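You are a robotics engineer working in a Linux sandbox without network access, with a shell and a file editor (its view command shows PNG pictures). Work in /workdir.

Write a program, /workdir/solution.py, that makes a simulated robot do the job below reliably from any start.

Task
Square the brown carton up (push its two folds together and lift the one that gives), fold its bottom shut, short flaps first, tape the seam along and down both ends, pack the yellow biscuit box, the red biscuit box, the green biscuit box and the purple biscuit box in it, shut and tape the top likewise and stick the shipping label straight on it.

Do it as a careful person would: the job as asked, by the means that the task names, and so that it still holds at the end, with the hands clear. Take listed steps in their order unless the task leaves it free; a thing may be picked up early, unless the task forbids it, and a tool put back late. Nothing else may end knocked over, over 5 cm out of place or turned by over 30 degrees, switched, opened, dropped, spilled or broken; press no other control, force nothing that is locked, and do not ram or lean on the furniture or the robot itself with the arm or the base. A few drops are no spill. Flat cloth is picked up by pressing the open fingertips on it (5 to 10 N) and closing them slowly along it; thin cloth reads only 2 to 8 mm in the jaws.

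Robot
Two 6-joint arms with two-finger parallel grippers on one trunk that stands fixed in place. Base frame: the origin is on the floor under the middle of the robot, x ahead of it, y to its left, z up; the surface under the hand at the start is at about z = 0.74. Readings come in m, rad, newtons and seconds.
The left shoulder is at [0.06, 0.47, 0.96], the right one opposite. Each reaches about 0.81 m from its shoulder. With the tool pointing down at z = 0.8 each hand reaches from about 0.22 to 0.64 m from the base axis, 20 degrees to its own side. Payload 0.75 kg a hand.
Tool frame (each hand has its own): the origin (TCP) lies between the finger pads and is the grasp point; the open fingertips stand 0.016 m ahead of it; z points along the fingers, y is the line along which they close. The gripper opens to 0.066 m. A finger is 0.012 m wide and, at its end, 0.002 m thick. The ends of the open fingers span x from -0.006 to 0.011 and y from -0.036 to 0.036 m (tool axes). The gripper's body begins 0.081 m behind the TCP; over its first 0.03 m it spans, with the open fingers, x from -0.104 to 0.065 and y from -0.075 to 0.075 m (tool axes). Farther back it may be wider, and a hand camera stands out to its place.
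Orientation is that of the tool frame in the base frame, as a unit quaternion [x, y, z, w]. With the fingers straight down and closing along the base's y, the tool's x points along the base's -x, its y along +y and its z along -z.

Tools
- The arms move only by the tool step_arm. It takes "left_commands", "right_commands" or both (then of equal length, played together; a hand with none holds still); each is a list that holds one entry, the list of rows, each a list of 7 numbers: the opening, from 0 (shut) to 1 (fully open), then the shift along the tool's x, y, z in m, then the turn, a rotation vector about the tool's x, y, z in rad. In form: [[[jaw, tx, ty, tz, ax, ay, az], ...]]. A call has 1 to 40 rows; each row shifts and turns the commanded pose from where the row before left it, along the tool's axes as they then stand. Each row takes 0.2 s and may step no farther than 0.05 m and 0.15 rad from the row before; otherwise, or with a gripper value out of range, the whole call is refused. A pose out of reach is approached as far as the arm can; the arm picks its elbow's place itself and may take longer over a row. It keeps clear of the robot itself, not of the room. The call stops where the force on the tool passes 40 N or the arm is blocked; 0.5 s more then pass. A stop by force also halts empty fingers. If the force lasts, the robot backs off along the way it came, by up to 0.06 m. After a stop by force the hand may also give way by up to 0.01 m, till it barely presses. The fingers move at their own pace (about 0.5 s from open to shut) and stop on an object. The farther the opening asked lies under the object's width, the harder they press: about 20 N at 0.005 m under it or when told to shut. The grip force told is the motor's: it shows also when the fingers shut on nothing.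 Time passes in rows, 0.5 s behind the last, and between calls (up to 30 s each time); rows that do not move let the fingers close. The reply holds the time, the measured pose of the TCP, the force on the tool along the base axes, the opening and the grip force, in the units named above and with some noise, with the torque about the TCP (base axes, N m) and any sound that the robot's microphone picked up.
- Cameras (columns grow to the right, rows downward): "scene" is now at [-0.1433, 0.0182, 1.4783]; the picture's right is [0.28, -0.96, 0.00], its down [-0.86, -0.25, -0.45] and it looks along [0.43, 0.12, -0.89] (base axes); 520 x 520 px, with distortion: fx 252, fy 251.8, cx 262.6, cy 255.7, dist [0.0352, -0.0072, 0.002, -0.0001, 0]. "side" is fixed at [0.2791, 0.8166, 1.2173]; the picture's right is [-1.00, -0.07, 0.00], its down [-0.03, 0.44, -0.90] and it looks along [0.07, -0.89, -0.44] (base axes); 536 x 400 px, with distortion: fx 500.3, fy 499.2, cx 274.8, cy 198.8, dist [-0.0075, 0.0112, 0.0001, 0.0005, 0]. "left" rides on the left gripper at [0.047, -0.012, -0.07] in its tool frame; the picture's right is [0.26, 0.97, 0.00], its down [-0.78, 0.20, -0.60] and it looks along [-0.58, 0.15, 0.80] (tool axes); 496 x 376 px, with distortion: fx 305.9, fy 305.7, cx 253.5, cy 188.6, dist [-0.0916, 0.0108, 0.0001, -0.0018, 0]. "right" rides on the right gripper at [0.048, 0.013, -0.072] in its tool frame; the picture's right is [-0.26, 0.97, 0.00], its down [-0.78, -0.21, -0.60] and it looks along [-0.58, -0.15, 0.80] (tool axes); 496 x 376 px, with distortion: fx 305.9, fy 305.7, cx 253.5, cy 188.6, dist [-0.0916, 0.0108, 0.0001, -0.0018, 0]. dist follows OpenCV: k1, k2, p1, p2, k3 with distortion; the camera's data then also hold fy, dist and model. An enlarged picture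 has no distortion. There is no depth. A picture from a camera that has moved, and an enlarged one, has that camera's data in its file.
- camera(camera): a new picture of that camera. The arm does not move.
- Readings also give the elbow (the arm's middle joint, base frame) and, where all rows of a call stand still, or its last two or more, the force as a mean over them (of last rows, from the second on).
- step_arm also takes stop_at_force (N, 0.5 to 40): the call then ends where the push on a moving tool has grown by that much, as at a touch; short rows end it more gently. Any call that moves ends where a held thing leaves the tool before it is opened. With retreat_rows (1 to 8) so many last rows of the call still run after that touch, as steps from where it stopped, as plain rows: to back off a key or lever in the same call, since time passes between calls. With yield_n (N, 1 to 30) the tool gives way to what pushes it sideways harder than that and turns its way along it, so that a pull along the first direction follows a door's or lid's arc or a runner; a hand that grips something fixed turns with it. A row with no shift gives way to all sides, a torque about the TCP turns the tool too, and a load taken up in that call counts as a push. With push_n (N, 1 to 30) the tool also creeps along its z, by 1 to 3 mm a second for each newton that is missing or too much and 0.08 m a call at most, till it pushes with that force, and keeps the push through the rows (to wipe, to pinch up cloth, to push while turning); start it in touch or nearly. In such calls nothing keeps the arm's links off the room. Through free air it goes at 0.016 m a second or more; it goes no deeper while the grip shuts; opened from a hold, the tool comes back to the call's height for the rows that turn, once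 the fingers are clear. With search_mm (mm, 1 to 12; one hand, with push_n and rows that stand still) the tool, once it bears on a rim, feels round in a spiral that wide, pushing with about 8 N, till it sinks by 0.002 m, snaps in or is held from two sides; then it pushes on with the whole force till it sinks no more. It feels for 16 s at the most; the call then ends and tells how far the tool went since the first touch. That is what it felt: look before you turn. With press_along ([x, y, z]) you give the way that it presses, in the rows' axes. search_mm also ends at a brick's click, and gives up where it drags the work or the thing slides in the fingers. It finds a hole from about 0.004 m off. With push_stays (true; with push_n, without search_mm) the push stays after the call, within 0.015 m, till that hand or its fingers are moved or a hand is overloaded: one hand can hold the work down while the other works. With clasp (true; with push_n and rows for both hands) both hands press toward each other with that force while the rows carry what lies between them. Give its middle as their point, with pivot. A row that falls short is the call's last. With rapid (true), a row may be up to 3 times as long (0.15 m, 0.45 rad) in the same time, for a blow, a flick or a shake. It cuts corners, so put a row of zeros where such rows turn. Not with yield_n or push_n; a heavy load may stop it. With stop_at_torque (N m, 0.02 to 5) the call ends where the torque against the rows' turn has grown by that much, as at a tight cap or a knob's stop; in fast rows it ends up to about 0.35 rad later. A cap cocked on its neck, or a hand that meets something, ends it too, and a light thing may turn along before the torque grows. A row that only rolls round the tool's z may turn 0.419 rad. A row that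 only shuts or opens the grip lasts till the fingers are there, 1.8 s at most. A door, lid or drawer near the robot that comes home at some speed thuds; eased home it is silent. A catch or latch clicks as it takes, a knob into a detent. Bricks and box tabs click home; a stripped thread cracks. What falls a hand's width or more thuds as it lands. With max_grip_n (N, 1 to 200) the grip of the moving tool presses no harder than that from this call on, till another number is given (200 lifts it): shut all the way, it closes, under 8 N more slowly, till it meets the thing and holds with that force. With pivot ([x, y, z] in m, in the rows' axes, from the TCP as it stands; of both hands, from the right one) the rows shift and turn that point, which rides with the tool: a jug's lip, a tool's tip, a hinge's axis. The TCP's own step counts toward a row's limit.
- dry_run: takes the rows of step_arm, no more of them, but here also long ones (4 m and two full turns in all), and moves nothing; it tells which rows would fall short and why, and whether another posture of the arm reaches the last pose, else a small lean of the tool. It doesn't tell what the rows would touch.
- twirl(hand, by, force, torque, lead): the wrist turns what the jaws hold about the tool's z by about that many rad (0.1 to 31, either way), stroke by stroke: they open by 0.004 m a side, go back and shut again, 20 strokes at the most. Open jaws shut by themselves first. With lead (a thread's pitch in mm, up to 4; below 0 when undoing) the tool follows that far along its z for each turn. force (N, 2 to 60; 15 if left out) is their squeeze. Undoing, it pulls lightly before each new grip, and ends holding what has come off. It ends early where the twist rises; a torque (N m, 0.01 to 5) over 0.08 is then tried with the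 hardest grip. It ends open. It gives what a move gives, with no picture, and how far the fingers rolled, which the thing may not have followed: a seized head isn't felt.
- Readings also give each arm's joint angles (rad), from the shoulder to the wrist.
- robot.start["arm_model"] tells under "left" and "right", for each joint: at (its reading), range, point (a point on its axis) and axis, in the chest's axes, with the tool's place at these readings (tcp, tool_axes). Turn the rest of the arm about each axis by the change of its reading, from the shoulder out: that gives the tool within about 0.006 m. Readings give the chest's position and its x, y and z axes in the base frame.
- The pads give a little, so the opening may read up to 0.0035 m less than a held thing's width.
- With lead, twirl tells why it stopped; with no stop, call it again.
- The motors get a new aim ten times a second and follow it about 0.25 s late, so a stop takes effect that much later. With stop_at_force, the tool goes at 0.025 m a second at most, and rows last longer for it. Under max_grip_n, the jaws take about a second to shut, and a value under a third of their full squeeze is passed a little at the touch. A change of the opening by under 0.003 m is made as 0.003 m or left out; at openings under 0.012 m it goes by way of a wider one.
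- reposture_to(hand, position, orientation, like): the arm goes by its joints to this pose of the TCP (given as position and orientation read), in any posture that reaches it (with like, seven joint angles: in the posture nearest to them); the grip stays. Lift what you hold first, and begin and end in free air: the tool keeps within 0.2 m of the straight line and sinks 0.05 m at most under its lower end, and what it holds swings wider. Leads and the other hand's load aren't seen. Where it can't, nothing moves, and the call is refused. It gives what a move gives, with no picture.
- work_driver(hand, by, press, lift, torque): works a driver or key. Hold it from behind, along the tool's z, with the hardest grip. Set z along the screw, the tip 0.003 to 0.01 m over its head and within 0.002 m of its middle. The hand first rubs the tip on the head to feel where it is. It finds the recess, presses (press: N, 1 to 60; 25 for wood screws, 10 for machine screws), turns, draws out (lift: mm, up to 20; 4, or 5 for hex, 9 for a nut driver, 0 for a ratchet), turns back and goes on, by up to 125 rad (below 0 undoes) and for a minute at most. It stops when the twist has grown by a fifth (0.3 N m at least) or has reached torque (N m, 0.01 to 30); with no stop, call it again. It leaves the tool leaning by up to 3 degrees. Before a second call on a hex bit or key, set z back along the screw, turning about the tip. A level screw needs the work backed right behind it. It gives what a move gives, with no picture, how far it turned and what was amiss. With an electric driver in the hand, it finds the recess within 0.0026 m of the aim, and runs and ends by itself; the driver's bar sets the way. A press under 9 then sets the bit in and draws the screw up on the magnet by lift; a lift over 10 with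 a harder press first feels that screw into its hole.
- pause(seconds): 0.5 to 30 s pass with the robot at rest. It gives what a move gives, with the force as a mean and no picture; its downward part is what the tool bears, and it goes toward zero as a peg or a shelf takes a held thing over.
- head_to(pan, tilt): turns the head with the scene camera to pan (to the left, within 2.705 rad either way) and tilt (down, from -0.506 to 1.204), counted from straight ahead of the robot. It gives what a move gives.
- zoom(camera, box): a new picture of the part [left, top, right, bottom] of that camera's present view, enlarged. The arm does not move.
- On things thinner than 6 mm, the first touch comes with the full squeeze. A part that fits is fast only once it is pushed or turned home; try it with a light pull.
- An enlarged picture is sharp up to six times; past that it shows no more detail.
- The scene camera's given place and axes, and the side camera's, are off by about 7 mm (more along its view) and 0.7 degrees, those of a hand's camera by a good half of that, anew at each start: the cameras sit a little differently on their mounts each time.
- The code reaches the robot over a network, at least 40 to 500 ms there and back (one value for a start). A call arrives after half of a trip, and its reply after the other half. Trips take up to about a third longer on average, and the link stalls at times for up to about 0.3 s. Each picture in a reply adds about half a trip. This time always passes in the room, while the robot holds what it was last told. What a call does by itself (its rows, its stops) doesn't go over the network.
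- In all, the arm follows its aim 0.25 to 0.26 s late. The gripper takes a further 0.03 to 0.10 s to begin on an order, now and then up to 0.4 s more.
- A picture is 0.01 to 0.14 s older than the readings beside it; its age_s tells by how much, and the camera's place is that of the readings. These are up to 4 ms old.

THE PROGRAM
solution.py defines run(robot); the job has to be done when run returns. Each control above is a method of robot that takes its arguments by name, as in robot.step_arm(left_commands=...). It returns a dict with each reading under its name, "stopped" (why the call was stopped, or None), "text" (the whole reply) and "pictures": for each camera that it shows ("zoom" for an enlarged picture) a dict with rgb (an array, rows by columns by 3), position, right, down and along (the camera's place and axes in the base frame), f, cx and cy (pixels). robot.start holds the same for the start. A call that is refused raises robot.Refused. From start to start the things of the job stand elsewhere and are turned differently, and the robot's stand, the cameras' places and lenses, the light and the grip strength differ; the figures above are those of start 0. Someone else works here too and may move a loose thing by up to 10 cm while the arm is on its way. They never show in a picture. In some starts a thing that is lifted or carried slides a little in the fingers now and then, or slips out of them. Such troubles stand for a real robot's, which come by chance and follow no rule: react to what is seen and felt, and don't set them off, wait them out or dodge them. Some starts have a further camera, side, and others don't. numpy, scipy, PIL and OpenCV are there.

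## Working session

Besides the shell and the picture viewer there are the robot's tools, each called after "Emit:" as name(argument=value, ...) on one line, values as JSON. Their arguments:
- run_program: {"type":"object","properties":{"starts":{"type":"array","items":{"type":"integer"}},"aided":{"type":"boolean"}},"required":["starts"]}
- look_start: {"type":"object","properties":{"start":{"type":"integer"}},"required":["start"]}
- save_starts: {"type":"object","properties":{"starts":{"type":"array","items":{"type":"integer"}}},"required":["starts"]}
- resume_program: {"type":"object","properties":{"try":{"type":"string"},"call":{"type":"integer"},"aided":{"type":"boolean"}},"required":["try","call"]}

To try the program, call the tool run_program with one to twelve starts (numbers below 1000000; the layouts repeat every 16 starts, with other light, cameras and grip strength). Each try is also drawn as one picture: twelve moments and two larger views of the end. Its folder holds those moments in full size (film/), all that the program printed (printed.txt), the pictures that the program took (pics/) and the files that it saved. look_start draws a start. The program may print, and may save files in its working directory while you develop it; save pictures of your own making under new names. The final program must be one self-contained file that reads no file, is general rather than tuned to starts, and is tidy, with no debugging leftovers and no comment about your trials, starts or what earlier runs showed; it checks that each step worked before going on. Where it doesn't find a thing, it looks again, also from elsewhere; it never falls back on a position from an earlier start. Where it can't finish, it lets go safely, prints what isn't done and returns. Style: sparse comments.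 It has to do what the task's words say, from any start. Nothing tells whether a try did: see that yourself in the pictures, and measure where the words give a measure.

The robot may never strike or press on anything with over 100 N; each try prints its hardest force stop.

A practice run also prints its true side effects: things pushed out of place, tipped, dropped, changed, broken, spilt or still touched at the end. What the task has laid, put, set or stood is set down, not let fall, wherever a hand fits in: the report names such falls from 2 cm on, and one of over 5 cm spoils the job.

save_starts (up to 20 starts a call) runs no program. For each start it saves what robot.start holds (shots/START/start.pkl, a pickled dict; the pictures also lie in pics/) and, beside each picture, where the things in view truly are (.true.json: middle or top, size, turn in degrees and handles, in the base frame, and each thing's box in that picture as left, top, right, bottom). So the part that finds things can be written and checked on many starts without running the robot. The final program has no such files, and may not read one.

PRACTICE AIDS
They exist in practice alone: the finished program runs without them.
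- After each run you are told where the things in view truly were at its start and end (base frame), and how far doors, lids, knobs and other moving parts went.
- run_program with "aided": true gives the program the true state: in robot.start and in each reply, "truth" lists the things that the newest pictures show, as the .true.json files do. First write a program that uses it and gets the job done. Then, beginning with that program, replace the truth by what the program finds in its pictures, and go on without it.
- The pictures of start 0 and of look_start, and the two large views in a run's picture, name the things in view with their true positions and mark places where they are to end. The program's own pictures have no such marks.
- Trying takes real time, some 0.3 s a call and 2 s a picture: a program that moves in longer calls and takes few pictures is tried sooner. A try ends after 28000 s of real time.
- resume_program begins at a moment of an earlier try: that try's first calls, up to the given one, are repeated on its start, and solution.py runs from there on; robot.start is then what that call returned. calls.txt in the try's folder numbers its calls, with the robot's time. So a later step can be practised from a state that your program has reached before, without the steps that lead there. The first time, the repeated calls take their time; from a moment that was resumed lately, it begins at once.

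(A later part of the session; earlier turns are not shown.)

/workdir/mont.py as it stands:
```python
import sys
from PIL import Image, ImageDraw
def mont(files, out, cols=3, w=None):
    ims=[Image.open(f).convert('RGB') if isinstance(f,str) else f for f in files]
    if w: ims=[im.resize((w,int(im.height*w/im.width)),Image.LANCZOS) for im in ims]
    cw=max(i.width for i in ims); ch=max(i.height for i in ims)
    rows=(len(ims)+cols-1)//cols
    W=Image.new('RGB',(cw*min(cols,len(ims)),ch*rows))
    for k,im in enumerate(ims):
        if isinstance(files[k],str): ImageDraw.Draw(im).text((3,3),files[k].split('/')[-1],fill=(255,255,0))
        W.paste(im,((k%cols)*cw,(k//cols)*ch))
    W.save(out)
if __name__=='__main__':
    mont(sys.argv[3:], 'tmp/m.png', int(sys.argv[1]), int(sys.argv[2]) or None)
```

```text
truly, at the start (base frame, m): yellow biscuit box middle [0.527, 0.162, 0.756], turned 110.0 degrees; brown carton inside top [0.212, 0.024, 0.811], turned -102.0 degrees; red biscuit box middle [0.4, 0.151, 0.756], turned 57.0 degrees; green biscuit box middle [0.523, 0.033, 0.756], turned -115.0 degrees; purple biscuit box middle [0.419, -0.078, 0.756], turned 0.0 degrees; shipping label middle [0.362, 0.313, 0.815], turned -91.0 degrees; brown carton left top flap middle [0.332, 0.032, 0.748], turned to 0.0 degrees (shut 90.0, open 0.0); brown carton front top flap middle [0.33, 0.0, 0.742], turned to 0.0 degrees (shut 90.0, open 0.0); brown carton left wall middle [0.258, 0.048, 0.748], turned to 2.0 degrees (shut 90.0, open 0.0); brown carton back top flap middle [0.302, -0.133, 0.75], turned to 0.0 degrees (shut 90.0, open 0.0); brown carton back wall middle [0.224, -0.116, 0.75], turned to 178.0 degrees (shut 90.0, open 0.0); label feeder middle [0.4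, 0.312, 0.777], turned -91.0 degrees; brown carton left bottom flap middle [0.183, 0.063, 0.748], turned to 0.0 degrees (shut 90.0, open 0.0); brown carton back bottom flap middle [0.146, -0.1, 0.75], turned to 0.0 degrees (shut 90.0, open 0.0); red tape gun middle [0.368, -0.222, 0.769], turned 7.0 degrees; cashew cookie middle [0.349, 0.437, 0.759], turned 51.0 degrees
truly, at the end (base frame, m): brown carton middle [0.427, 0.0, 0.787], turned -62.0 degrees; yellow biscuit box middle [0.347, 0.039, 0.764], turned -150.0 degrees; red biscuit box middle [0.38, -0.015, 0.76], turned -152.0 degrees; green biscuit box middle [0.408, -0.077, 0.764], turned 27.0 degrees; purple biscuit box middle [0.381, -0.021, 0.793], turned 28.0 degrees; shipping label middle [0.394, -0.019, 0.835], turned -151.0 degrees; chocolate tart middle [0.291, 0.495, 0.759], turned -43.0 degrees; baked pineapple tart middle [0.233, 0.495, 0.759], turned 4.0 degrees; baked pineapple tart middle [0.291, 0.553, 0.759], turned 51.0 degrees; cashew cookie middle [0.291, 0.437, 0.759], turned 4.0 degrees; cashew cookie middle [0.233, 0.553, 0.759], turned -90.0 degrees; chocolate tart middle [0.233, 0.437, 0.759], turned -90.0 degrees; chocolate tart middle [0.349, 0.495, 0.759], turned 51.0 degrees; chocolate tart middle [0.349, 0.553, 0.759], turned 4.0 degrees; cashew cookie middle [0.349, 0.437, 0.759], turned 51.0 degrees; tart board middle [0.32, 0.495, 0.744], turned -90.0 degrees
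truly, parts that move: brown carton left top flap turns from 90 (shut) to 0 (open) degrees: 0 at the start, 0 to 134.7 on the way, 89.7 at the end; brown carton front top flap turns from 90 (shut) to 0 (open) degrees: 0 at the start, -74 to 90.4 on the way, 90.1 at the end; brown carton left wall turns from 90 (shut) to 0 (open) degrees: 2 at the start, 2 to 135 on the way, 90.2 at the end; brown carton back top flap turns from 90 (shut) to 0 (open) degrees: 0 at the start, -1.4 to 90.4 on the way, 90.1 at the end; brown carton back wall turns from 90 (shut) to 0 (open) degrees: 178 at the start, 45 to 178 on the way, 89.8 at the end; brown carton left bottom flap turns from 90 (shut) to 0 (open) degrees: 0 at the start, -1.1 to 142.6 on the way, 89.7 at the end; brown carton back bottom flap turns from 90 (shut) to 0 (open) degrees: 0 at the start, 0 to 90.6 on the way, 90 at the end; brown carton front bottom flap turns from 90 (shut) to 0 (open) degrees: 0 at the start, -0.3 to 90.5 on the way, 90 at the end
While packing the boxes: the red box has been moved.
While sticking the label on: the label was not found.
Done.

start 145: the program ran to its end; ended at 2023 s after 925 calls; force stops 0; side effects: none; picture: runs/143_start145/film.png
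truly, at the start (base frame, m): brown carton middle [0.295, -0.024, 0.742], turned -98.0 degrees; yellow biscuit box middle [0.493, 0.064, 0.756], turned -78.0 degrees; brown carton inside top [0.256, -0.019, 0.811], turned -98.0 degrees; red biscuit box middle [0.543, -0.03, 0.756], turned 8.0 degrees; green biscuit box middle [0.464, -0.177, 0.756], turned -4.0 degrees; purple biscuit box middle [0.566, -0.171, 0.756], turned 99.0 degrees; shipping label middle [0.4, 0.187, 0.815], turned -91.0 degrees; label feeder middle [0.438, 0.187, 0.777], turned -91.0 degrees; brown carton back wall middle [0.277, -0.158, 0.75], turned to 178.0 degrees (shut 90.0, open 0.0); brown carton back top flap middle [0.357, -0.169, 0.75], turned to 0.0 degrees (shut 90.0, open 0.0); brown carton right wall middle [0.273, -0.19, 0.744], turned to 2.0 degrees (shut 90.0, open 0.0); brown carton right top flap middle [0.348, -0.2, 0.744], turned to -0.0 degrees (shut 90.0, open 0.0); brown carton left wall middle [0.3, 0.008, 0.748], turned to 2.0 degrees (shut 90.0, open 0.0); brown carton back bottom flap middle [0.198, -0.147, 0.75], turned to 0.0 degrees (shut 90.0, open 0.0); brown carton left top flap middle [0.375, -0.002, 0.748], turned to 0.0 degrees (shut 90.0, open 0.0); brown carton right bottom flap middle [0.197, -0.18, 0.744], turned to -0.0 degrees (shut 90.0, open 0.0)
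truly, at the end (base frame, m): brown carton middle [0.43, 0.001, 0.787], turned -62.0 degrees; yellow biscuit box middle [0.359, 0.041, 0.764], turned 28.0 degrees; brown carton inside top [0.369, -0.031, 0.748], turned -62.0 degrees; red biscuit box middle [0.383, -0.015, 0.76], turned 28.0 degrees; green biscuit box middle [0.415, -0.077, 0.764], turned 22.0 degrees; purple biscuit box middle [0.386, -0.017, 0.793], turned 29.0 degrees; shipping label middle [0.341, -0.05, 0.835], turned -152.0 degrees; cashew cookie middle [0.283, 0.453, 0.759], turned -90.0 degrees; tiffin handle middle [0.32, 0.595, 0.769], turned -90.0 degrees; baked pineapple tart middle [0.341, 0.453, 0.759], turned 51.0 degrees; black thumb nut middle [0.25, 0.563, 0.749], turned -90.0 degrees; baked pineapple tart middle [0.283, 0.395, 0.759], turned 4.0 degrees; chocolate tart middle [0.341, 0.395, 0.759], turned -43.0 degrees; chocolate tart middle [0.399, 0.453, 0.759], turned 4.0 degrees; chocolate tart middle [0.283, 0.337, 0.759], turned -90.0 degrees; chocolate tart middle [0.399, 0.395, 0.759], turned 51.0 degrees
truly, parts that move: brown carton back wall turns from 90 (shut) to 0 (open) degrees: 178 at the start, 45 to 178 on the way, 89.8 at the end; brown carton back top flap turns from 90 (shut) to 0 (open) degrees: 0 at the start, -0.8 to 90.4 on the way, 90.3 at the end; brown carton right wall turns from 90 (shut) to 0 (open) degrees: 2 at the start, 2 to 135 on the way, 90.2 at the end; brown carton right top flap turns from 90 (shut) to 0 (open) degrees: -0 at the start, -1.3 to 134.7 on the way, 90 at the end; brown carton left wall turns from 90 (shut) to 0 (open) degrees: 2 at the start, 2 to 135 on the way, 90.2 at the end; brown carton back bottom flap turns from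 90 (shut) to 0 (open) degrees: 0 at the start, -0.4 to 90.5 on the way, 90 at the end; brown carton left top flap turns from 90 (shut) to 0 (open) degrees: 0 at the start, -1.7 to 134.6 on the way, 90 at the end; brown carton right bottom flap turns from 90 (shut) to 0 (open) degrees: -0 at the start, -0 to 142 on the way, 89.7 at the end
While packing the boxes: the green box has been moved.
Done.

start 146: the program ran to its end; ended at 1532 s after 801 calls; force stops 0; side effects: none; picture: runs/143_start146/film.png
truly, at the start (base frame, m): brown carton middle [0.364, -0.065, 0.742], turned -101.0 degrees; yellow biscuit box middle [0.561, -0.026, 0.756], turned -134.0 degrees; brown carton inside top [0.325, -0.057, 0.811], turned -101.0 degrees; red biscuit box middle [0.371, 0.125, 0.756], turned -65.0 degrees; green biscuit box middle [0.526, -0.167, 0.756], turned -2.0 degrees; purple biscuit box middle [0.511, -0.259, 0.756], turned 1.0 degrees; shipping label middle [0.496, 0.124, 0.815], turned -85.0 degrees; brown carton back wall middle [0.338, -0.197, 0.75], turned to 178.0 degrees (shut 90.0, open 0.0); brown carton back top flap middle [0.416, -0.213, 0.75], turned to 0.0 degrees (shut 90.0, open 0.0); brown carton back bottom flap middle [0.259, -0.181, 0.75], turned to 0.0 degrees (shut 90.0, open 0.0); red tape gun middle [0.391, -0.385, 0.769], turned 0.0 degrees; brown carton front top flap middle [0.443, -0.08, 0.742], turned to 0.0 degrees (shut 90.0, open 0.0); brown carton left wall middle [0.37, -0.033, 0.748], turned to 2.0 degrees (shut 90.0, open 0.0); brown carton left top flap middle [0.445, -0.048, 0.748], turned to 0.0 degrees (shut 90.0, open 0.0); brown carton front bottom flap middle [0.285, -0.049, 0.742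], turned to 0.0 degrees (shut 90.0, open 0.0); brown carton left bottom flap middle [0.296, -0.018, 0.748], turned to 0.0 degrees (shut 90.0, open 0.0)
truly, at the end (base frame, m): brown carton middle [0.435, 0.007, 0.787], turned -60.0 degrees; yellow biscuit box middle [0.357, 0.039, 0.764], turned -148.0 degrees; brown carton inside top [0.375, -0.027, 0.748], turned -60.0 degrees; red biscuit box middle [0.39, -0.011, 0.76], turned -152.0 degrees; green biscuit box middle [0.426, -0.072, 0.764], turned 24.0 degrees; purple biscuit box middle [0.387, -0.016, 0.793], turned 28.0 degrees; shipping label middle [0.346, -0.043, 0.835], turned -149.0 degrees; tiffin handle middle [0.32, 0.545, 0.769], turned -90.0 degrees; black thumb nut middle [0.25, 0.513, 0.749], turned -90.0 degrees; cashew cookie middle [0.283, 0.403, 0.759], turned -90.0 degrees; baked pineapple tart middle [0.341, 0.403, 0.759], turned 51.0 degrees; baked pineapple tart middle [0.283, 0.345, 0.759], turned 4.0 degrees; chocolate tart middle [0.399, 0.403, 0.759], turned 4.0 degrees; chocolate tart middle [0.341, 0.345, 0.759], turned -43.0 degrees; red tape gun middle [0.383, -0.386, 0.769], turned 0.0 degrees; tiffin carrier base middle [0.44, 0.55, 0.803], turned -90.0 degrees
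truly, parts that move: brown carton back wall turns from 90 (shut) to 0 (open) degrees: 178 at the start, 45 to 178 on the way, 89.8 at the end; brown carton back top flap turns from 90 (shut) to 0 (open) degrees: 0 at the start, -0.5 to 90.4 on the way, 90.3 at the end; brown carton back bottom flap turns from 90 (shut) to 0 (open) degrees: 0 at the start, -1 to 90.4 on the way, 90 at the end; brown carton front top flap turns from 90 (shut) to 0 (open) degrees: 0 at the start, -74.8 to 90.4 on the way, 90 at the end; brown carton left wall turns from 90 (shut) to 0 (open) degrees: 2 at the start, 2 to 135 on the way, 90.2 at the end; brown carton left top flap turns from 90 (shut) to 0 (open) degrees: 0 at the start, -0.3 to 134.6 on the way, 90 at the end; brown carton front bottom flap turns from 90 (shut) to 0 (open) degrees: 0 at the start, -3.2 to 90.4 on the way, 90 at the end; brown carton left bottom flap turns from 90 (shut) to 0 (open) degrees: 0 at the start, -0.6 to 142.2 on the way, 89.7 at the end
Done.

start 147: the program ran to its end; ended at 1601 s after 836 calls; force stops 0; side effects: none; picture: runs/143_start147/film.png
truly, at the start (base frame, m): brown carton middle [0.33, 0.002, 0.742], turned -90.0 degrees; yellow biscuit box middle [0.529, 0.051, 0.756], turned -179.0 degrees; brown carton inside top [0.29, 0.002, 0.811], turned -90.0 degrees; red biscuit box middle [0.515, -0.021, 0.756], turned -1.0 degrees; green biscuit box middle [0.515, -0.105, 0.756], turned 1.0 degrees; purple biscuit box middle [0.541, -0.204, 0.756], turned 139.0 degrees; shipping label middle [0.433, 0.2, 0.815], turned -90.0 degrees; brown carton back wall middle [0.33, -0.132, 0.75], turned to 178.0 degrees (shut 90.0, open 0.0); brown carton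 back top flap middle [0.41, -0.132, 0.75], turned to 0.0 degrees (shut 90.0, open 0.0); red tape gun middle [0.383, -0.327, 0.769], turned 0.0 degrees; brown carton back bottom flap middle [0.25, -0.132, 0.75], turned to 0.0 degrees (shut 90.0, open 0.0); brown carton left wall middle [0.33, 0.035, 0.748], turned to 2.0 degrees (shut 90.0, open 0.0); label feeder middle [0.471, 0.2, 0.777], turned -90.0 degrees; brown carton left top flap middle [0.406, 0.035, 0.748], turned to 0.0 degrees (shut 90.0, open 0.0); brown carton left bottom flap middle [0.254, 0.035, 0.748], turned to 0.0 degrees (shut 90.0, open 0.0); brown carton front top flap middle [0.41, 0.002, 0.742], turned to 0.0 degrees (shut 90.0, open 0.0)
truly, at the end (base frame, m): brown carton middle [0.431, 0.004, 0.787], turned -60.0 degrees; yellow biscuit box middle [0.353, 0.036, 0.764], turned -148.0 degrees; brown carton inside top [0.37, -0.031, 0.748], turned -60.0 degrees; red biscuit box middle [0.386, -0.016, 0.76], turned 31.0 degrees; green biscuit box middle [0.422, -0.072, 0.764], turned 22.0 degrees; purple biscuit box middle [0.387, -0.021, 0.793], turned 29.0 degrees; shipping label middle [0.343, -0.046, 0.835], turned -150.0 degrees; cashew cookie middle [0.283, 0.453, 0.759], turned -90.0 degrees; tiffin handle middle [0.32, 0.595, 0.769], turned -90.0 degrees; baked pineapple tart middle [0.341, 0.453, 0.759], turned 51.0 degrees; black thumb nut middle [0.25, 0.563, 0.749], turned -90.0 degrees; baked pineapple tart middle [0.283, 0.395, 0.759], turned 4.0 degrees; chocolate tart middle [0.341, 0.395, 0.759], turned -43.0 degrees; chocolate tart middle [0.399, 0.453, 0.759], turned 4.0 degrees; chocolate tart middle [0.283, 0.337, 0.759], turned -90.0 degrees; chocolate tart middle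 [0.399, 0.395, 0.759], turned 51.0 degrees
truly, parts that move: brown carton back wall turns from 90 (shut) to 0 (open) degrees: 178 at the start, 45 to 178 on the way, 89.8 at the end; brown carton back top flap turns from 90 (shut) to 0 (open) degrees: 0 at the start, -0.1 to 90.4 on the way, 90.4 at the end; brown carton back bottom flap turns from 90 (shut) to 0 (open) degrees: 0 at the start, -0.6 to 90.4 on the way, 90 at the end; brown carton left wall turns from 90 (shut) to 0 (open) degrees: 2 at the start, 2 to 135 on the way, 90.2 at the end; brown carton left top flap turns from 90 (shut) to 0 (open) degrees: 0 at the start, -0.4 to 134.5 on the way, 90 at the end; brown carton left bottom flap turns from 90 (shut) to 0 (open) degrees: 0 at the start, 0 to 142.4 on the way, 89.7 at the end; brown carton front top flap turns from 90 (shut) to 0 (open) degrees: 0 at the start, -73.6 to 90.4 on the way, 90 at the end; brown carton front bottom flap turns from 90 (shut) to 0 (open) degrees: 0 at the start, -0.3 to 90.4 on the way, 90 at the end
Done.

start 148: the program ran to its end; ended at 1805 s after 926 calls; force stops 0; side effects: none; picture: runs/143_start148/film.png
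truly, at the start (base frame, m): brown carton middle [0.38, -0.048, 0.742], turned -90.0 degrees; yellow biscuit box middle [0.381, 0.138, 0.756], turned 106.0 degrees; brown carton inside top [0.34, -0.048, 0.811], turned -90.0 degrees; red biscuit box middle [0.577, -0.03, 0.756], turned 4.0 degrees; green biscuit box middle [0.578, -0.138, 0.756], turned 176.0 degrees; purple biscuit box middle [0.565, -0.239, 0.756], turned -2.0 degrees; shipping label middle [0.483, 0.15, 0.815], turned -90.0 degrees; label feeder middle [0.521, 0.15, 0.777], turned -90.0 degrees; cashew cookie middle [0.391, 0.287, 0.759], turned 4.0 degrees; chocolate tart middle [0.333, 0.287, 0.759], turned -90.0 degrees; cashew cookie middle [0.449, 0.287, 0.759], turned 51.0 degrees; brown carton left wall middle [0.38, -0.015, 0.748], turned to 2.0 degrees (shut 90.0, open 0.0); baked pineapple tart middle [0.507, 0.287, 0.759], turned -43.0 degrees; chocolate tart middle [0.391, 0.345, 0.759], turned -43.0 degrees; brown carton left top flap middle [0.456, -0.015, 0.748], turned to 0.0 degrees (shut 90.0, open 0.0); brown carton left bottom flap middle [0.304, -0.015, 0.748], turned to 0.0 degrees (shut 90.0, open 0.0)
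truly, at the end (base frame, m): brown carton middle [0.43, 0.0, 0.787], turned -62.0 degrees; yellow biscuit box middle [0.356, 0.035, 0.764], turned -158.0 degrees; brown carton inside top [0.369, -0.033, 0.748], turned -62.0 degrees; red biscuit box middle [0.387, -0.021, 0.76], turned 20.0 degrees; green biscuit box middle [0.418, -0.076, 0.764], turned -159.0 degrees; purple biscuit box middle [0.384, -0.025, 0.793], turned 27.0 degrees; shipping label middle [0.339, -0.048, 0.835], turned -152.0 degrees; tiffin handle middle [0.37, 0.545, 0.769], turned -90.0 degrees; black thumb nut middle [0.3, 0.513, 0.749], turned -90.0 degrees; cashew cookie middle [0.333, 0.403, 0.759], turned -90.0 degrees; baked pineapple tart middle [0.391, 0.403, 0.759], turned 51.0 degrees; baked pineapple tart middle [0.333, 0.345, 0.759], turned 4.0 degrees; chocolate tart middle [0.391, 0.345, 0.759], turned -43.0 degrees; chocolate tart middle [0.449, 0.403, 0.759], turned 4.0 degrees; red tape gun middle [0.427, -0.384, 0.769], turned -7.0 degrees; chocolate tart middle [0.333, 0.287, 0.759], turned -90.0 degrees
truly, parts that move: brown carton left wall turns from 90 (shut) to 0 (open) degrees: 2 at the start, 2 to 135 on the way, 90.2 at the end; brown carton left top flap turns from 90 (shut) to 0 (open) degrees: 0 at the start, -0.4 to 134.6 on the way, 90 at the end; brown carton left bottom flap turns from 90 (shut) to 0 (open) degrees: 0 at the start, 0 to 142.4 on the way, 89.7 at the end; brown carton back wall turns from 90 (shut) to 0 (open) degrees: 178 at the start, 45 to 178 on the way, 89.8 at the end; brown carton right wall turns from 90 (shut) to 0 (open) degrees: 2 at the start, 2 to 135 on the way, 90.2 at the end; brown carton back bottom flap turns from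 90 (shut) to 0 (open) degrees: 0 at the start, -0.3 to 90.5 on the way, 90 at the end; brown carton right bottom flap turns from 90 (shut) to 0 (open) degrees: -0 at the start, -0.9 to 141.6 on the way, 89.7 at the end; brown carton back top flap turns from 90 (shut) to 0 (open) degrees: 0 at the start, -0.4 to 90.4 on the way, 90.4 at the end
Done.

start 149: the program ran to its end; ended at 1557 s after 797 calls; force stops 0; side effects: none; picture: runs/143_start149/film.png
truly, at the start (base frame, m): brown carton middle [0.33, -0.098, 0.742], turned -90.0 degrees; yellow biscuit box middle [0.515, -0.037, 0.756], turned 2.0 degrees; brown carton inside top [0.29, -0.098, 0.811], turned -90.0 degrees; red biscuit box middle [0.515, -0.121, 0.756], turned -1.0 degrees; green biscuit box middle [0.515, -0.205, 0.756], turned 1.0 degrees; purple biscuit box middle [0.498, -0.303, 0.756], turned 60.0 degrees; shipping label middle [0.433, 0.1, 0.815], turned -90.0 degrees; brown carton back wall middle [0.33, -0.232, 0.75], turned to 178.0 degrees (shut 90.0, open 0.0); brown carton back top flap middle [0.41, -0.232, 0.75], turned to 0.0 degrees (shut 90.0, open 0.0); brown carton right wall middle [0.33, -0.265, 0.744], turned to 2.0 degrees (shut 90.0, open 0.0); brown carton back bottom flap middle [0.25, -0.232, 0.75], turned to 0.0 degrees (shut 90.0, open 0.0); brown carton right bottom flap middle [0.254, -0.265, 0.744], turned to -0.0 degrees (shut 90.0, open 0.0); brown carton left bottom flap middle [0.254, -0.065, 0.748], turned to 0.0 degrees (shut 90.0, open 0.0); brown carton left wall middle [0.33, -0.065, 0.748], turned to 2.0 degrees (shut 90.0, open 0.0); brown carton front top flap middle [0.41, -0.098, 0.742], turned to 0.0 degrees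 (shut 90.0, open 0.0); brown carton left top flap middle [0.406, -0.065, 0.748], turned to 0.0 degrees (shut 90.0, open 0.0)
truly, at the end (base frame, m): brown carton middle [0.414, 0.004, 0.787], turned -60.0 degrees; yellow biscuit box middle [0.335, 0.034, 0.764], turned 32.0 degrees; brown carton inside top [0.354, -0.031, 0.748], turned -60.0 degrees; red biscuit box middle [0.371, -0.017, 0.76], turned 30.0 degrees; green biscuit box middle [0.402, -0.075, 0.764], turned 25.0 degrees; purple biscuit box middle [0.368, -0.022, 0.793], turned 30.0 degrees; shipping label middle [0.38, -0.015, 0.835], turned -150.0 degrees; tiffin handle middle [0.32, 0.495, 0.769], turned -90.0 degrees; black thumb nut middle [0.25, 0.463, 0.749], turned -90.0 degrees; red tape gun middle [0.377, -0.426, 0.769], turned -11.0 degrees; cashew cookie middle [0.283, 0.353, 0.759], turned -90.0 degrees; baked pineapple tart middle [0.341, 0.353, 0.759], turned 51.0 degrees; yellow tiffin tier middle [0.295, 0.65, 0.755], turned 0.0 degrees; tiffin carrier base middle [0.44, 0.5, 0.803], turned -90.0 degrees; chocolate tart middle [0.399, 0.353, 0.759], turned 4.0 degrees; baked pineapple tart middle [0.283, 0.295, 0.759], turned 4.0 degrees
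truly, parts that move: brown carton back wall turns from 90 (shut) to 0 (open) degrees: 178 at the start, 45 to 178 on the way, 89.8 at the end; brown carton back top flap turns from 90 (shut) to 0 (open) degrees: 0 at the start, -1.2 to 90.4 on the way, 90.1 at the end; brown carton right wall turns from 90 (shut) to 0 (open) degrees: 2 at the start, 2 to 135 on the way, 90.2 at the end; brown carton back bottom flap turns from 90 (shut) to 0 (open) degrees: 0 at the start, 0 to 90.4 on the way, 90 at the end; brown carton right bottom flap turns from 90 (shut) to 0 (open) degrees: -0 at the start, -0.7 to 141.8 on the way, 89.7 at the end; brown carton left bottom flap turns from 90 (shut) to 0 (open) degrees: 0 at the start, -0.9 to 142 on the way, 89.7 at the end; brown carton left wall turns from 90 (shut) to 0 (open) degrees: 2 at the start, 2 to 135 on the way, 90.2 at the end; brown carton front top flap turns from 90 (shut) to 0 (open) degrees: 0 at the start, -72.6 to 90.4 on the way, 90.2 at the end
Done.

start 150: the program ran to its end; ended at 613 s after 311 calls; force stops 0; side effects: none; picture: runs/143_start150/film.png
truly, at the start (base frame, m): brown carton middle [0.367, -0.024, 0.742], turned -114.0 degrees; yellow biscuit box middle [0.523, 0.175, 0.756], turned 85.0 degrees; brown carton inside top [0.331, -0.008, 0.811], turned -114.0 degrees; red biscuit box middle [0.538, 0.074, 0.756], turned -81.0 degrees; green biscuit box middle [0.541, -0.07, 0.756], turned -31.0 degrees; purple biscuit box middle [0.534, -0.194, 0.756], turned -35.0 degrees; shipping label middle [0.345, 0.192, 0.815], turned -82.0 degrees; label feeder middle [0.382, 0.197, 0.777], turned -82.0 degrees; brown carton left bottom flap middle [0.31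, 0.037, 0.748], turned to 0.0 degrees (shut 90.0, open 0.0); brown carton left wall middle [0.38, 0.006, 0.748], turned to 2.0 degrees (shut 90.0, open 0.0); brown carton front bottom flap middle [0.294, 0.009, 0.742], turned to 0.0 degrees (shut 90.0, open 0.0); brown carton back bottom flap middle [0.239, -0.115, 0.75], turned to 0.0 degrees (shut 90.0, open 0.0); brown carton back wall middle [0.313, -0.147, 0.75], turned to 178.0 degrees (shut 90.0, open 0.0); brown carton right bottom flap middle [0.23, -0.146, 0.744], turned to -0.0 degrees (shut 90.0, open 0.0); cashew cookie middle [0.341, 0.337, 0.759], turned 4.0 degrees; chocolate tart middle [0.283, 0.337, 0.759], turned -90.0 degrees
truly, at the end (base frame, m): brown carton middle [0.308, -0.184, 0.768], turned -92.0 degrees; yellow biscuit box middle [0.523, 0.175, 0.756], turned 85.0 degrees; brown carton inside top [0.266, -0.166, 0.833], turned -92.0 degrees; red biscuit box middle [0.538, 0.074, 0.756], turned -81.0 degrees; green biscuit box middle [0.541, -0.07, 0.756], turned -31.0 degrees; purple biscuit box middle [0.534, -0.194, 0.756], turned -35.0 degrees; shipping label middle [0.345, 0.192, 0.815], turned -82.0 degrees; cashew cookie middle [0.283, 0.453, 0.759], turned -90.0 degrees; tiffin handle middle [0.32, 0.595, 0.769], turned -90.0 degrees; baked pineapple tart middle [0.341, 0.453, 0.759], turned 51.0 degrees; black thumb nut middle [0.25, 0.563, 0.749], turned -90.0 degrees; baked pineapple tart middle [0.283, 0.395, 0.759], turned 4.0 degrees; chocolate tart middle [0.341, 0.395, 0.759], turned -43.0 degrees; chocolate tart middle [0.399, 0.453, 0.759], turned 4.0 degrees; brown carton right wall middle [0.302, -0.255, 0.856], turned to 99.0 degrees (shut 90.0, open 0.0); brown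 carton right bottom flap middle [0.226, -0.253, 0.853], turned to -0.0 degrees (shut 90.0, open 0.0)
truly, parts that move: brown carton left bottom flap turns from 90 (shut) to 0 (open) degrees: 0 at the start, -1.3 to 0 on the way, -1.3 at the end; brown carton left wall turns from 90 (shut) to 0 (open) degrees: 2 at the start, 2 to 135 on the way, 99 at the end; brown carton front bottom flap turns from 90 (shut) to 0 (open) degrees: 0 at the start, 0 to 1.6 on the way, 1.6 at the end; brown carton back bottom flap turns from 90 (shut) to 0 (open) degrees: 0 at the start, 0 to 1.3 on the way, 1.3 at the end; brown carton back wall turns from 90 (shut) to 0 (open) degrees: 178 at the start, 45 to 178 on the way, 81 at the end; brown carton right bottom flap turns from 90 (shut) to 0 (open) degrees: -0 at the start, -0 to -0 on the way, -0 at the end; brown carton left top flap turns from 90 (shut) to 0 (open) degrees: 0 at the start, 0 to 0 on the way, 0 at the end; brown carton front top flap turns from 90 (shut) to 0 (open) degrees: 0 at the start, 0 to 7 on the way, 2 at the end
While squaring the carton: the carton did not stay open.
While squaring the carton: the hands have no room for it.
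While squaring the carton: the hands have no room for it.
While squaring the carton: the hands have no room for it.
While squaring the carton: the hands have no room for it.
Stopped because the hands have no room for it. Not done: squaring the carton, standing it bottom up, folding the bottom, taping the bottom, tipping it over, standing it top up, opening it wide, packing the boxes, folding the top, taping the top, sticking the label on.

start 151: the program ran to its end; ended at 1510 s after 801 calls; force stops 0; side effects: none; picture: runs/143_start151/film.png
truly, at the start (base frame, m): brown carton middle [0.325, -0.01, 0.742], turned -97.0 degrees; yellow biscuit box middle [0.514, 0.019, 0.756], turned 14.0 degrees; brown carton inside top [0.286, -0.005, 0.811], turned -97.0 degrees; red biscuit box middle [0.551, -0.077, 0.756], turned 19.0 degrees; green biscuit box middle [0.513, -0.158, 0.756], turned 5.0 degrees; purple biscuit box middle [0.552, -0.249, 0.756], turned -68.0 degrees; shipping label middle [0.49, 0.141, 0.815], turned -67.0 degrees; label feeder middle [0.525, 0.156, 0.777], turned -67.0 degrees; cashew cookie middle [0.399, 0.287, 0.759], turned 51.0 degrees; cashew cookie middle [0.341, 0.287, 0.759], turned 4.0 degrees; baked pineapple tart middle [0.457, 0.287, 0.759], turned -43.0 degrees; brown carton left top flap middle [0.404, 0.013, 0.748], turned to 0.0 degrees (shut 90.0, open 0.0); brown carton left wall middle [0.329, 0.022, 0.748], turned to 2.0 degrees (shut 90.0, open 0.0); chocolate tart middle [0.283, 0.287, 0.759], turned -90.0 degrees; chocolate tart middle [0.399, 0.345, 0.759], turned 51.0 degrees; brown carton front top flap middle [0.404, -0.02, 0.742], turned to 0.0 degrees (shut 90.0, open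 0.0)
truly, at the end (base frame, m): brown carton middle [0.432, 0.003, 0.787], turned -63.0 degrees; yellow biscuit box middle [0.355, 0.037, 0.764], turned 28.0 degrees; brown carton inside top [0.37, -0.028, 0.748], turned -63.0 degrees; red biscuit box middle [0.387, -0.012, 0.76], turned 28.0 degrees; green biscuit box middle [0.416, -0.073, 0.764], turned 22.0 degrees; purple biscuit box middle [0.386, -0.016, 0.793], turned -154.0 degrees; shipping label middle [0.341, -0.043, 0.835], turned -152.0 degrees; tiffin handle middle [0.32, 0.545, 0.769], turned -90.0 degrees; black thumb nut middle [0.25, 0.513, 0.749], turned -90.0 degrees; cashew cookie middle [0.283, 0.403, 0.759], turned -90.0 degrees; baked pineapple tart middle [0.341, 0.403, 0.759], turned 51.0 degrees; baked pineapple tart middle [0.283, 0.345, 0.759], turned 4.0 degrees; chocolate tart middle [0.399, 0.403, 0.759], turned 4.0 degrees; chocolate tart middle [0.341, 0.345, 0.759], turned -43.0 degrees; red tape gun middle [0.389, -0.387, 0.769], turned -2.0 degrees; tiffin carrier base middle [0.44, 0.55, 0.803], turned -90.0 degrees
truly, parts that move: brown carton left top flap turns from 90 (shut) to 0 (open) degrees: 0 at the start, -0.3 to 134.6 on the way, 90 at the end; brown carton left wall turns from 90 (shut) to 0 (open) degrees: 2 at the start, 2 to 135 on the way, 90.2 at the end; brown carton front top flap turns from 90 (shut) to 0 (open) degrees: 0 at the start, -74.5 to 90.4 on the way, 90 at the end; brown carton back top flap turns from 90 (shut) to 0 (open) degrees: 0 at the start, 0 to 90.4 on the way, 90.3 at the end; brown carton right top flap turns from 90 (shut) to 0 (open) degrees: -0 at the start, -0 to 134.6 on the way, 90 at the end; brown carton back wall turns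 from 90 (shut) to 0 (open) degrees: 178 at the start, 45 to 178 on the way, 89.8 at the end; brown carton right wall turns from 90 (shut) to 0 (open) degrees: 2 at the start, 2 to 135 on the way, 90.2 at the end; brown carton right bottom flap turns from 90 (shut) to 0 (open) degrees: -0 at the start, -0.1 to 141.6 on the way, 89.7 at the end
While packing the boxes: the red box has been moved.
Done.

start 152: the program ran to its end; ended at 1600 s after 774 calls; force stops 0; side effects: none; picture: runs/143_start152/film.png
truly, at the start (base frame, m): yellow biscuit box middle [0.351, 0.206, 0.756], turned 88.0 degrees; brown carton inside top [0.261, 0.013, 0.811], turned -78.0 degrees; red biscuit box middle [0.521, 0.059, 0.756], turned 8.0 degrees; green biscuit box middle [0.512, -0.09, 0.756], turned 178.0 degrees; purple biscuit box middle [0.556, -0.197, 0.756], turned -39.0 degrees; shipping label middle [0.478, 0.17, 0.815], turned -79.0 degrees; label feeder middle [0.515, 0.178, 0.777], turned -79.0 degrees; brown carton left top flap middle [0.368, 0.069, 0.748], turned to 0.0 degrees (shut 90.0, open 0.0); brown carton back wall middle [0.328, -0.111, 0.75], turned to 178.0 degrees (shut 90.0, open 0.0); brown carton front top flap middle [0.378, 0.038, 0.742], turned to 0.0 degrees (shut 90.0, open 0.0); brown carton left wall middle [0.293, 0.053, 0.748], turned to 2.0 degrees (shut 90.0, open 0.0); brown carton right wall middle [0.335, -0.143, 0.744], turned to 2.0 degrees (shut 90.0, open 0.0); brown carton back bottom flap middle [0.249, -0.127, 0.75], turned to 0.0 degrees (shut 90.0, open 0.0); brown carton right bottom flap middle [0.26, -0.158, 0.744], turned to -0.0 degrees (shut 90.0, open 0.0); brown carton back top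 flap middle [0.406, -0.094, 0.75], turned to 0.0 degrees (shut 90.0, open 0.0); brown carton right top flap middle [0.409, -0.127, 0.744], turned to -0.0 degrees (shut 90.0, open 0.0)
truly, at the end (base frame, m): brown carton middle [0.432, 0.008, 0.787], turned -60.0 degrees; yellow biscuit box middle [0.347, 0.041, 0.764], turned 24.0 degrees; brown carton inside top [0.372, -0.027, 0.748], turned -60.0 degrees; red biscuit box middle [0.379, -0.01, 0.762], turned 21.0 degrees; green biscuit box middle [0.419, -0.069, 0.764], turned -154.0 degrees; purple biscuit box middle [0.383, -0.026, 0.794], turned -149.0 degrees; shipping label middle [0.342, -0.044, 0.835], turned -149.0 degrees; cashew cookie middle [0.283, 0.453, 0.759], turned -90.0 degrees; tiffin handle middle [0.32, 0.595, 0.769], turned -90.0 degrees; baked pineapple tart middle [0.341, 0.453, 0.759], turned 51.0 degrees; black thumb nut middle [0.25, 0.563, 0.749], turned -90.0 degrees; baked pineapple tart middle [0.283, 0.395, 0.759], turned 4.0 degrees; chocolate tart middle [0.341, 0.395, 0.759], turned -43.0 degrees; chocolate tart middle [0.399, 0.453, 0.759], turned 4.0 degrees; chocolate tart middle [0.283, 0.337, 0.759], turned -90.0 degrees; chocolate tart middle [0.399, 0.395, 0.759], turned 51.0 degrees
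truly, parts that move: brown carton left top flap turns from 90 (shut) to 0 (open) degrees: 0 at the start, -0.7 to 134.7 on the way, 90 at the end; brown carton back wall turns from 90 (shut) to 0 (open) degrees: 178 at the start, 45 to 178 on the way, 89.7 at the end; brown carton front top flap turns from 90 (shut) to 0 (open) degrees: 0 at the start, -74.7 to 90.4 on the way, 90 at the end; brown carton left wall turns from 90 (shut) to 0 (open) degrees: 2 at the start, 2 to 135 on the way, 90.3 at the end; brown carton right wall turns from 90 (shut) to 0 (open) degrees: 2 at the start, 2 to 135 on the way, 90.3 at the end; brown carton back bottom flap turns from 90 (shut) to 0 (open) degrees: 0 at the start, -0.2 to 90.5 on the way, 90 at the end; brown carton right bottom flap turns from 90 (shut) to 0 (open) degrees: -0 at the start, -1.1 to 141.8 on the way, 89.7 at the end; brown carton back top flap turns from 90 (shut) to 0 (open) degrees: 0 at the start, -0.8 to 90.4 on the way, 90.3 at the end
Done.
```

```bash
cd /workdir; python3 sheet.py 143 && cp tmp/m.png tmp/sheet143.png; L=$(ls runs/143_start150/pics | grep png | sort -n | awk -F_ '$1>140'); echo $L; python3 mont.py 6 230 $(for n in $(echo $L | cut -d' ' -f1-24); do echo runs/143_start150/pics/$n; done); sed -n '/    def square(self/,/    def stand(self/p' solution.py; sed -n '/    def square_up(self/,/    def bottom_up(self/p' solution.py; sed -n '/    def unsquared/,/    def standing/p' solution.py; sed -n '/^def lying_frame/,/^def standing_parts/p' solution.py
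```

```text
142_zoom.png 151_zoom.png 168_zoom.png 169_zoom.png 170_zoom.png 171_zoom.png 172_zoom.png 173_zoom.png 174_zoom.png 182_zoom.png 220_zoom.png 221_zoom.png 222_zoom.png 223_zoom.png 228_right.png 234_left.png 246_zoom.png 247_zoom.png 248_zoom.png 249_zoom.png 250_zoom.png 251_zoom.png 252_zoom.png 253_zoom.png 258_right.png 260_zoom.png 261_zoom.png 273_zoom.png 274_zoom.png 275_zoom.png 276_zoom.png 277_zoom.png 278_zoom.png 279_zoom.png 280_zoom.png 285_right.png 287_zoom.png 288_zoom.png 300_zoom.png 301_zoom.png 302_zoom.png 303_zoom.png 304_zoom.png 305_zoom.png 306_zoom.png 307_zoom.png 311_right.png 314_zoom.png 315_zoom.png 327_zoom.png 328_zoom.png 329_zoom.png 330_zoom.png 331_zoom.png 332_zoom.png 333_zoom.png 334_zoom.png 338_right.png 341_zoom.png 342_zoom.png
    def square(self, F, start, travel, x, forward):
        """Push the two folds together, lift the right one and take the end walls well past upright; it moves right by travel."""
        rig, table, shut = self.rig, {1: 0.0, -1: 0.0}, start < 10
        # A corner of a leaning fingertip can wedge in the crease; rolling the hand twists it out.
        roll = min(1.5 * forward, 30)
        # The left fingertip jams if it slides on the table, so the carton comes to it and only later moves right.
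        aside, still = 0.012 * shut, max(start, 20)

        def fold(s, angle, tilt=0.0, back=0.0, up=0.0, roll=0.0):
            moved = (travel * cos(start) + aside) * (1 - cos(np.clip(angle, still, 90)) / cos(still)) - aside
            y, z = s * back - LONG - moved, table[s] + up + 0.003
            if s > 0:
                R = leaning(max(34, angle - tilt - 45), forward) @ turn(Z, roll)
                return F @ tip_at([x, y + 2 * LONG * cos(tilt), z + 2 * LONG * sin(tilt) - (0.003 if angle < 30 else 0.0015)], R, -0.0015)
            p = [0, y - 2 * WIDE * cos(angle - tilt), z + 2 * WIDE * sin(angle - tilt) + self.notch]
            return F @ tip_at(p, leaning(-max(14, tilt + 8)), -0.033)

        def tips():
            return np.array([at(inv(F) @ rig.pose(hand), [0, side, TIP]) for hand, side in zip(HANDS, (-0.0015, -0.033))])

        def diagonal(angle):
            return 2 * np.array([0, LONG + WIDE * cos(angle), -WIDE * sin(angle)])

        def beside(s, angle, up):
            return fold(s, angle, 0, 0.012 - s * aside, up)

        def press(angle, tilt, force, up=0.0):
            """Returns by how much the fingertips are nearer to each other than the folds should be."""
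            along, down = F[:3, :3] @ turn(X, tilt) @ unit(diagonal(angle)), Z * (tilt > 0)
            push = {"left": -force * along - down - np.interp(angle, (13, 30), (5, 0)) * Z, "right": force * along - down}
            rig.move(fold(1, angle, tilt), fold(-1, angle, tilt, 0, up), speed=0.05, push=push)
            return np.linalg.norm(diagonal(angle)) - np.linalg.norm(np.subtract(*tips()))

        def withdraw(*way):
            self.both(fold, *way, speed=0.04, push=squeeze(F, 0))
            self.both(fold, (way[-1][0], 0, 0.04, 0.05), speed=0.1)
            rig.park()

        def give_up():
            """The left fingertip may be wedged in its fold; it twists out while the right one holds the carton down."""
            press(start, 0, 3)
            rig.move(push=squeeze(F, 0))
            pin = F @ tip_at([0, -0.2, table[-1] + 0.008], leaning(-6), -0.033)
            rig.go("right", [fold(-1, start, 0, 0.012), fold(-1, start, 0, 0.012, 0.025), shifted(pin, 0.03 * Z), pin], speed=0.06)
            rig.go("right", push=-12 * Z, rest=1)
            others = [block for name, block in rig.room.items() if name != "carton"]
            twist = max(30, -30, 15, 0, key=lambda a: gap(hand_points(fold(1, start, 0, 0.02, 0, a), 0), others, False, 0.012))
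            rig.go("left", [fold(1, start, 0, back, 0, twist) for back in (0.002, 0.02)], speed=0.03, rest=1)
            self.lift_off("right")
            withdraw((start, 0, 0.02, 0.04))

        length = 0.191 + 0.134 * cos(start) + aside
        rig.fits(part(F, [0, aside / 2 - WIDE * cos(start), 0.005], [0.227, length, 0.01]))
        rig.move(jaw={"left": 0, "right": 1})
        self.enter_both(beside, (start, 0.1), (start, 0))
        self.both(beside, (start, 0.018), speed=0.08, rest=1)
        rig.settle(*HANDS, within=0.002)
        self.sight.confirm("carton")
        trim = 0.0
        if shut:
            rig.move(beside(1, 0, 0.008), beside(-1, 0, 0.003), speed=0.03, rest=1)
            rig.feel(*HANDS)
            table = dict(zip(table, tips()[:, 2]))
            self.both(beside, (start, 0.004), (start, 0), speed=0.03, push={"left": -3 * Z}, rest=1)
            for back in (0.02, 0.017, 0.014, 0.008, 0.002):
                rig.go("right", fold(-1, start, 0, back, trim), speed=0.03, rest=1)
                trim += 0.8 * np.clip(rig.lag("right")[2] - trim, -0.003, 0.003)
        else:
            rig.place(beside(1, start, 0), beside(-1, start, 0), speed=0.03)
        play = press(start, 0, 5, trim)
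        for stage in [stage for stage in SQUARING if stage[0] > start + 1]:
            ahead = press(*stage) - play
            if shut and 30 <= stage[0] <= 60 and not -0.55 * (0.334 - np.linalg.norm(diagonal(stage[0]))) < ahead < 0.015:
                self.notch = np.clip(self.notch - 0.0013 * np.sign(ahead), -0.002, 0.002)
                give_up()
                raise Failed("the carton did not open")
        rig.pause(6)
        for stage in ((120, 21, 4), (105, 11, 2), (90, 3, 0)):
            press(*stage)
        rig.fits(part(F, [0, -travel * cos(start), 0.07], [0.227, 0.21, 0.14]))
        withdraw((88, 0, 0.002, 0.002, roll), (82, 0, 0.006, 0.002, roll), (78, 0, 0.03, 0.002))
        return F @ frame(None, [0, -travel * cos(start), 0])

    def stand(self, K, C, pitch=41):
    def square_up(self):
        def open_up(job, F):
            usual = np.clip(F[1, 3] + 0.1, 0.02, 0.12)
            ways = ranked(lambda travel, hand: abs(travel - usual) + abs(hand[0]) + 0.002 * hand[1], (0.03, 0.06, 0.09, 0.12),
                          ((0, 0), (-0.025, 0), (-0.025, 15), (-0.025, 21), (-0.025, 27), (-0.035, 27), (-0.03, 30)))
            job.C = job.perform(Job.square, [(F, angle, travel, *hand) for travel, hand in ways])

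        def bring(job, goal):
            xs = [x for x in (0, 0.03, 0.06, 0.09) if at(F, [x, -WIDE, 0])[0] > 0.26]
            job.perform(Job.drag, [(F, goal, x, bulge) for bulge in (0, 0.015, 0.03, -0.015) for x in xs])
            job.rig.park()

        def rehearse(job, goal):
            open_up(job, goal)
            if apart(goal, F) > 0.01:
                bring(job, goal)
            job.bottom_up()

        F, angle = self.sight.unsquared(self.C)
        if angle < 10:
            goals = [flat(x, round(F[1, 3], 2) + dy, TABLE, yaw)
                     for x, dy, yaw in product((0.335, 0.32, 0.35, 0.308), steps(-0.06, 0.13, 0.01), (0, -6))]
            goals.sort(key=lambda T: apart(T, F) + 2 * abs(T[0, 3] - 0.335) + 0.004 * abs(yaw_of(T)))
            goal, = self.plan(rehearse, [(T,) for T in [F] * bool(abs(yaw_of(F)) < 9 and 0.3 < F[0, 3] < 0.36) + goals])
            for _ in range(3):
                if apart(goal, F) > 0.012 or apart(goal, F) > 0.003 and self.rating(rehearse, (F,)) < 0.35:
                    bring(self, goal)
                    F, angle = self.sight.unsquared(goal)
                    self.watch()
        self.C = F
        if angle < 74:
            open_up(self, F)
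            self.C, angle = self.sight.unsquared(self.C, 85)
        if angle < 74:
            raise Failed("the carton did not stay open")

    def stand_up(self, bottom, places, then=None):
        """Stand the lying carton at the first place that leaves room for what follows."""
        def stand(job, C, pitch):
            job.next = C
            job.stand(lying_frame(F, angle), C, pitch)
            job.look(C, OPEN)

        def rehearse(job, C, pitch):
            stand(job, C, pitch)
            if then:
                then(job)

        if self.next is not None and self.sight.has_become(standing_parts(self.next)):
            self.look(self.next, OPEN)
        else:
            F, angle = self.sight.lying(self.C, 85, bottom)
            stand(self, *self.plan(rehearse, [(C, pitch) for C in places for pitch in (41, 35)]))

    def bottom_up(self):
    def unsquared(self, F, angle=None):
        """The lying carton, flat or opened by any angle."""
        def elsewhere(view):
            places = self.spots("carton", view, ["card"], TABLE + 0.008, (0.227, 0.334), range(-60, 61, 4), 2)
            opened = [] if F is None else [(F[0, 3], F[1, 3] + dy, yaw_of(F), a)
                                           for dy in steps(-0.12, 0.06, 0.03) for a in (20, 40, 60, 80)]
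            return [(x - WIDE * sin(yaw), y + WIDE * cos(yaw), yaw, 2) for x, y, yaw in places] + opened

        guess = None if F is None else [*place_of(F), angle or 2]
        F, (angle,) = self.carton(lying_parts, guess, (0.01, 0.01, 3, 8 if angle else 3), TABLE, elsewhere)
        return F, max(2.0, angle - 2) if angle < 10 else angle

    def lying(self, F, angle, bottom=OPEN, doubt=10):
        """The lying carton: the middle of its lower wall, and the angle of its end walls."""
        F, (angle,) = self.carton(lambda *p: lying_parts(*p, bottom), [*place_of(F), angle], (0.012, 0.012, 4, doubt), TABLE)
        return F, angle

    def standing(self, C, *flaps):
def lying_frame(F, angle):
    """The carton's middle when it lies on a long wall whose middle is F."""
    return F @ frame(np.column_stack([Y, Z, X]), [0, -WIDE * cos(angle), 0.003 + WIDE * sin(angle)])


def lying_parts(x, y, yaw, angle, bottom=OPEN):
    """The lying carton; its bottom, once shut, faces away from the robot."""
    return carton_parts(lying_frame(flat(x, y, TABLE, yaw), angle), angle, OPEN, bottom)


def standing_parts(C, angle=90, flaps=OPEN):
```

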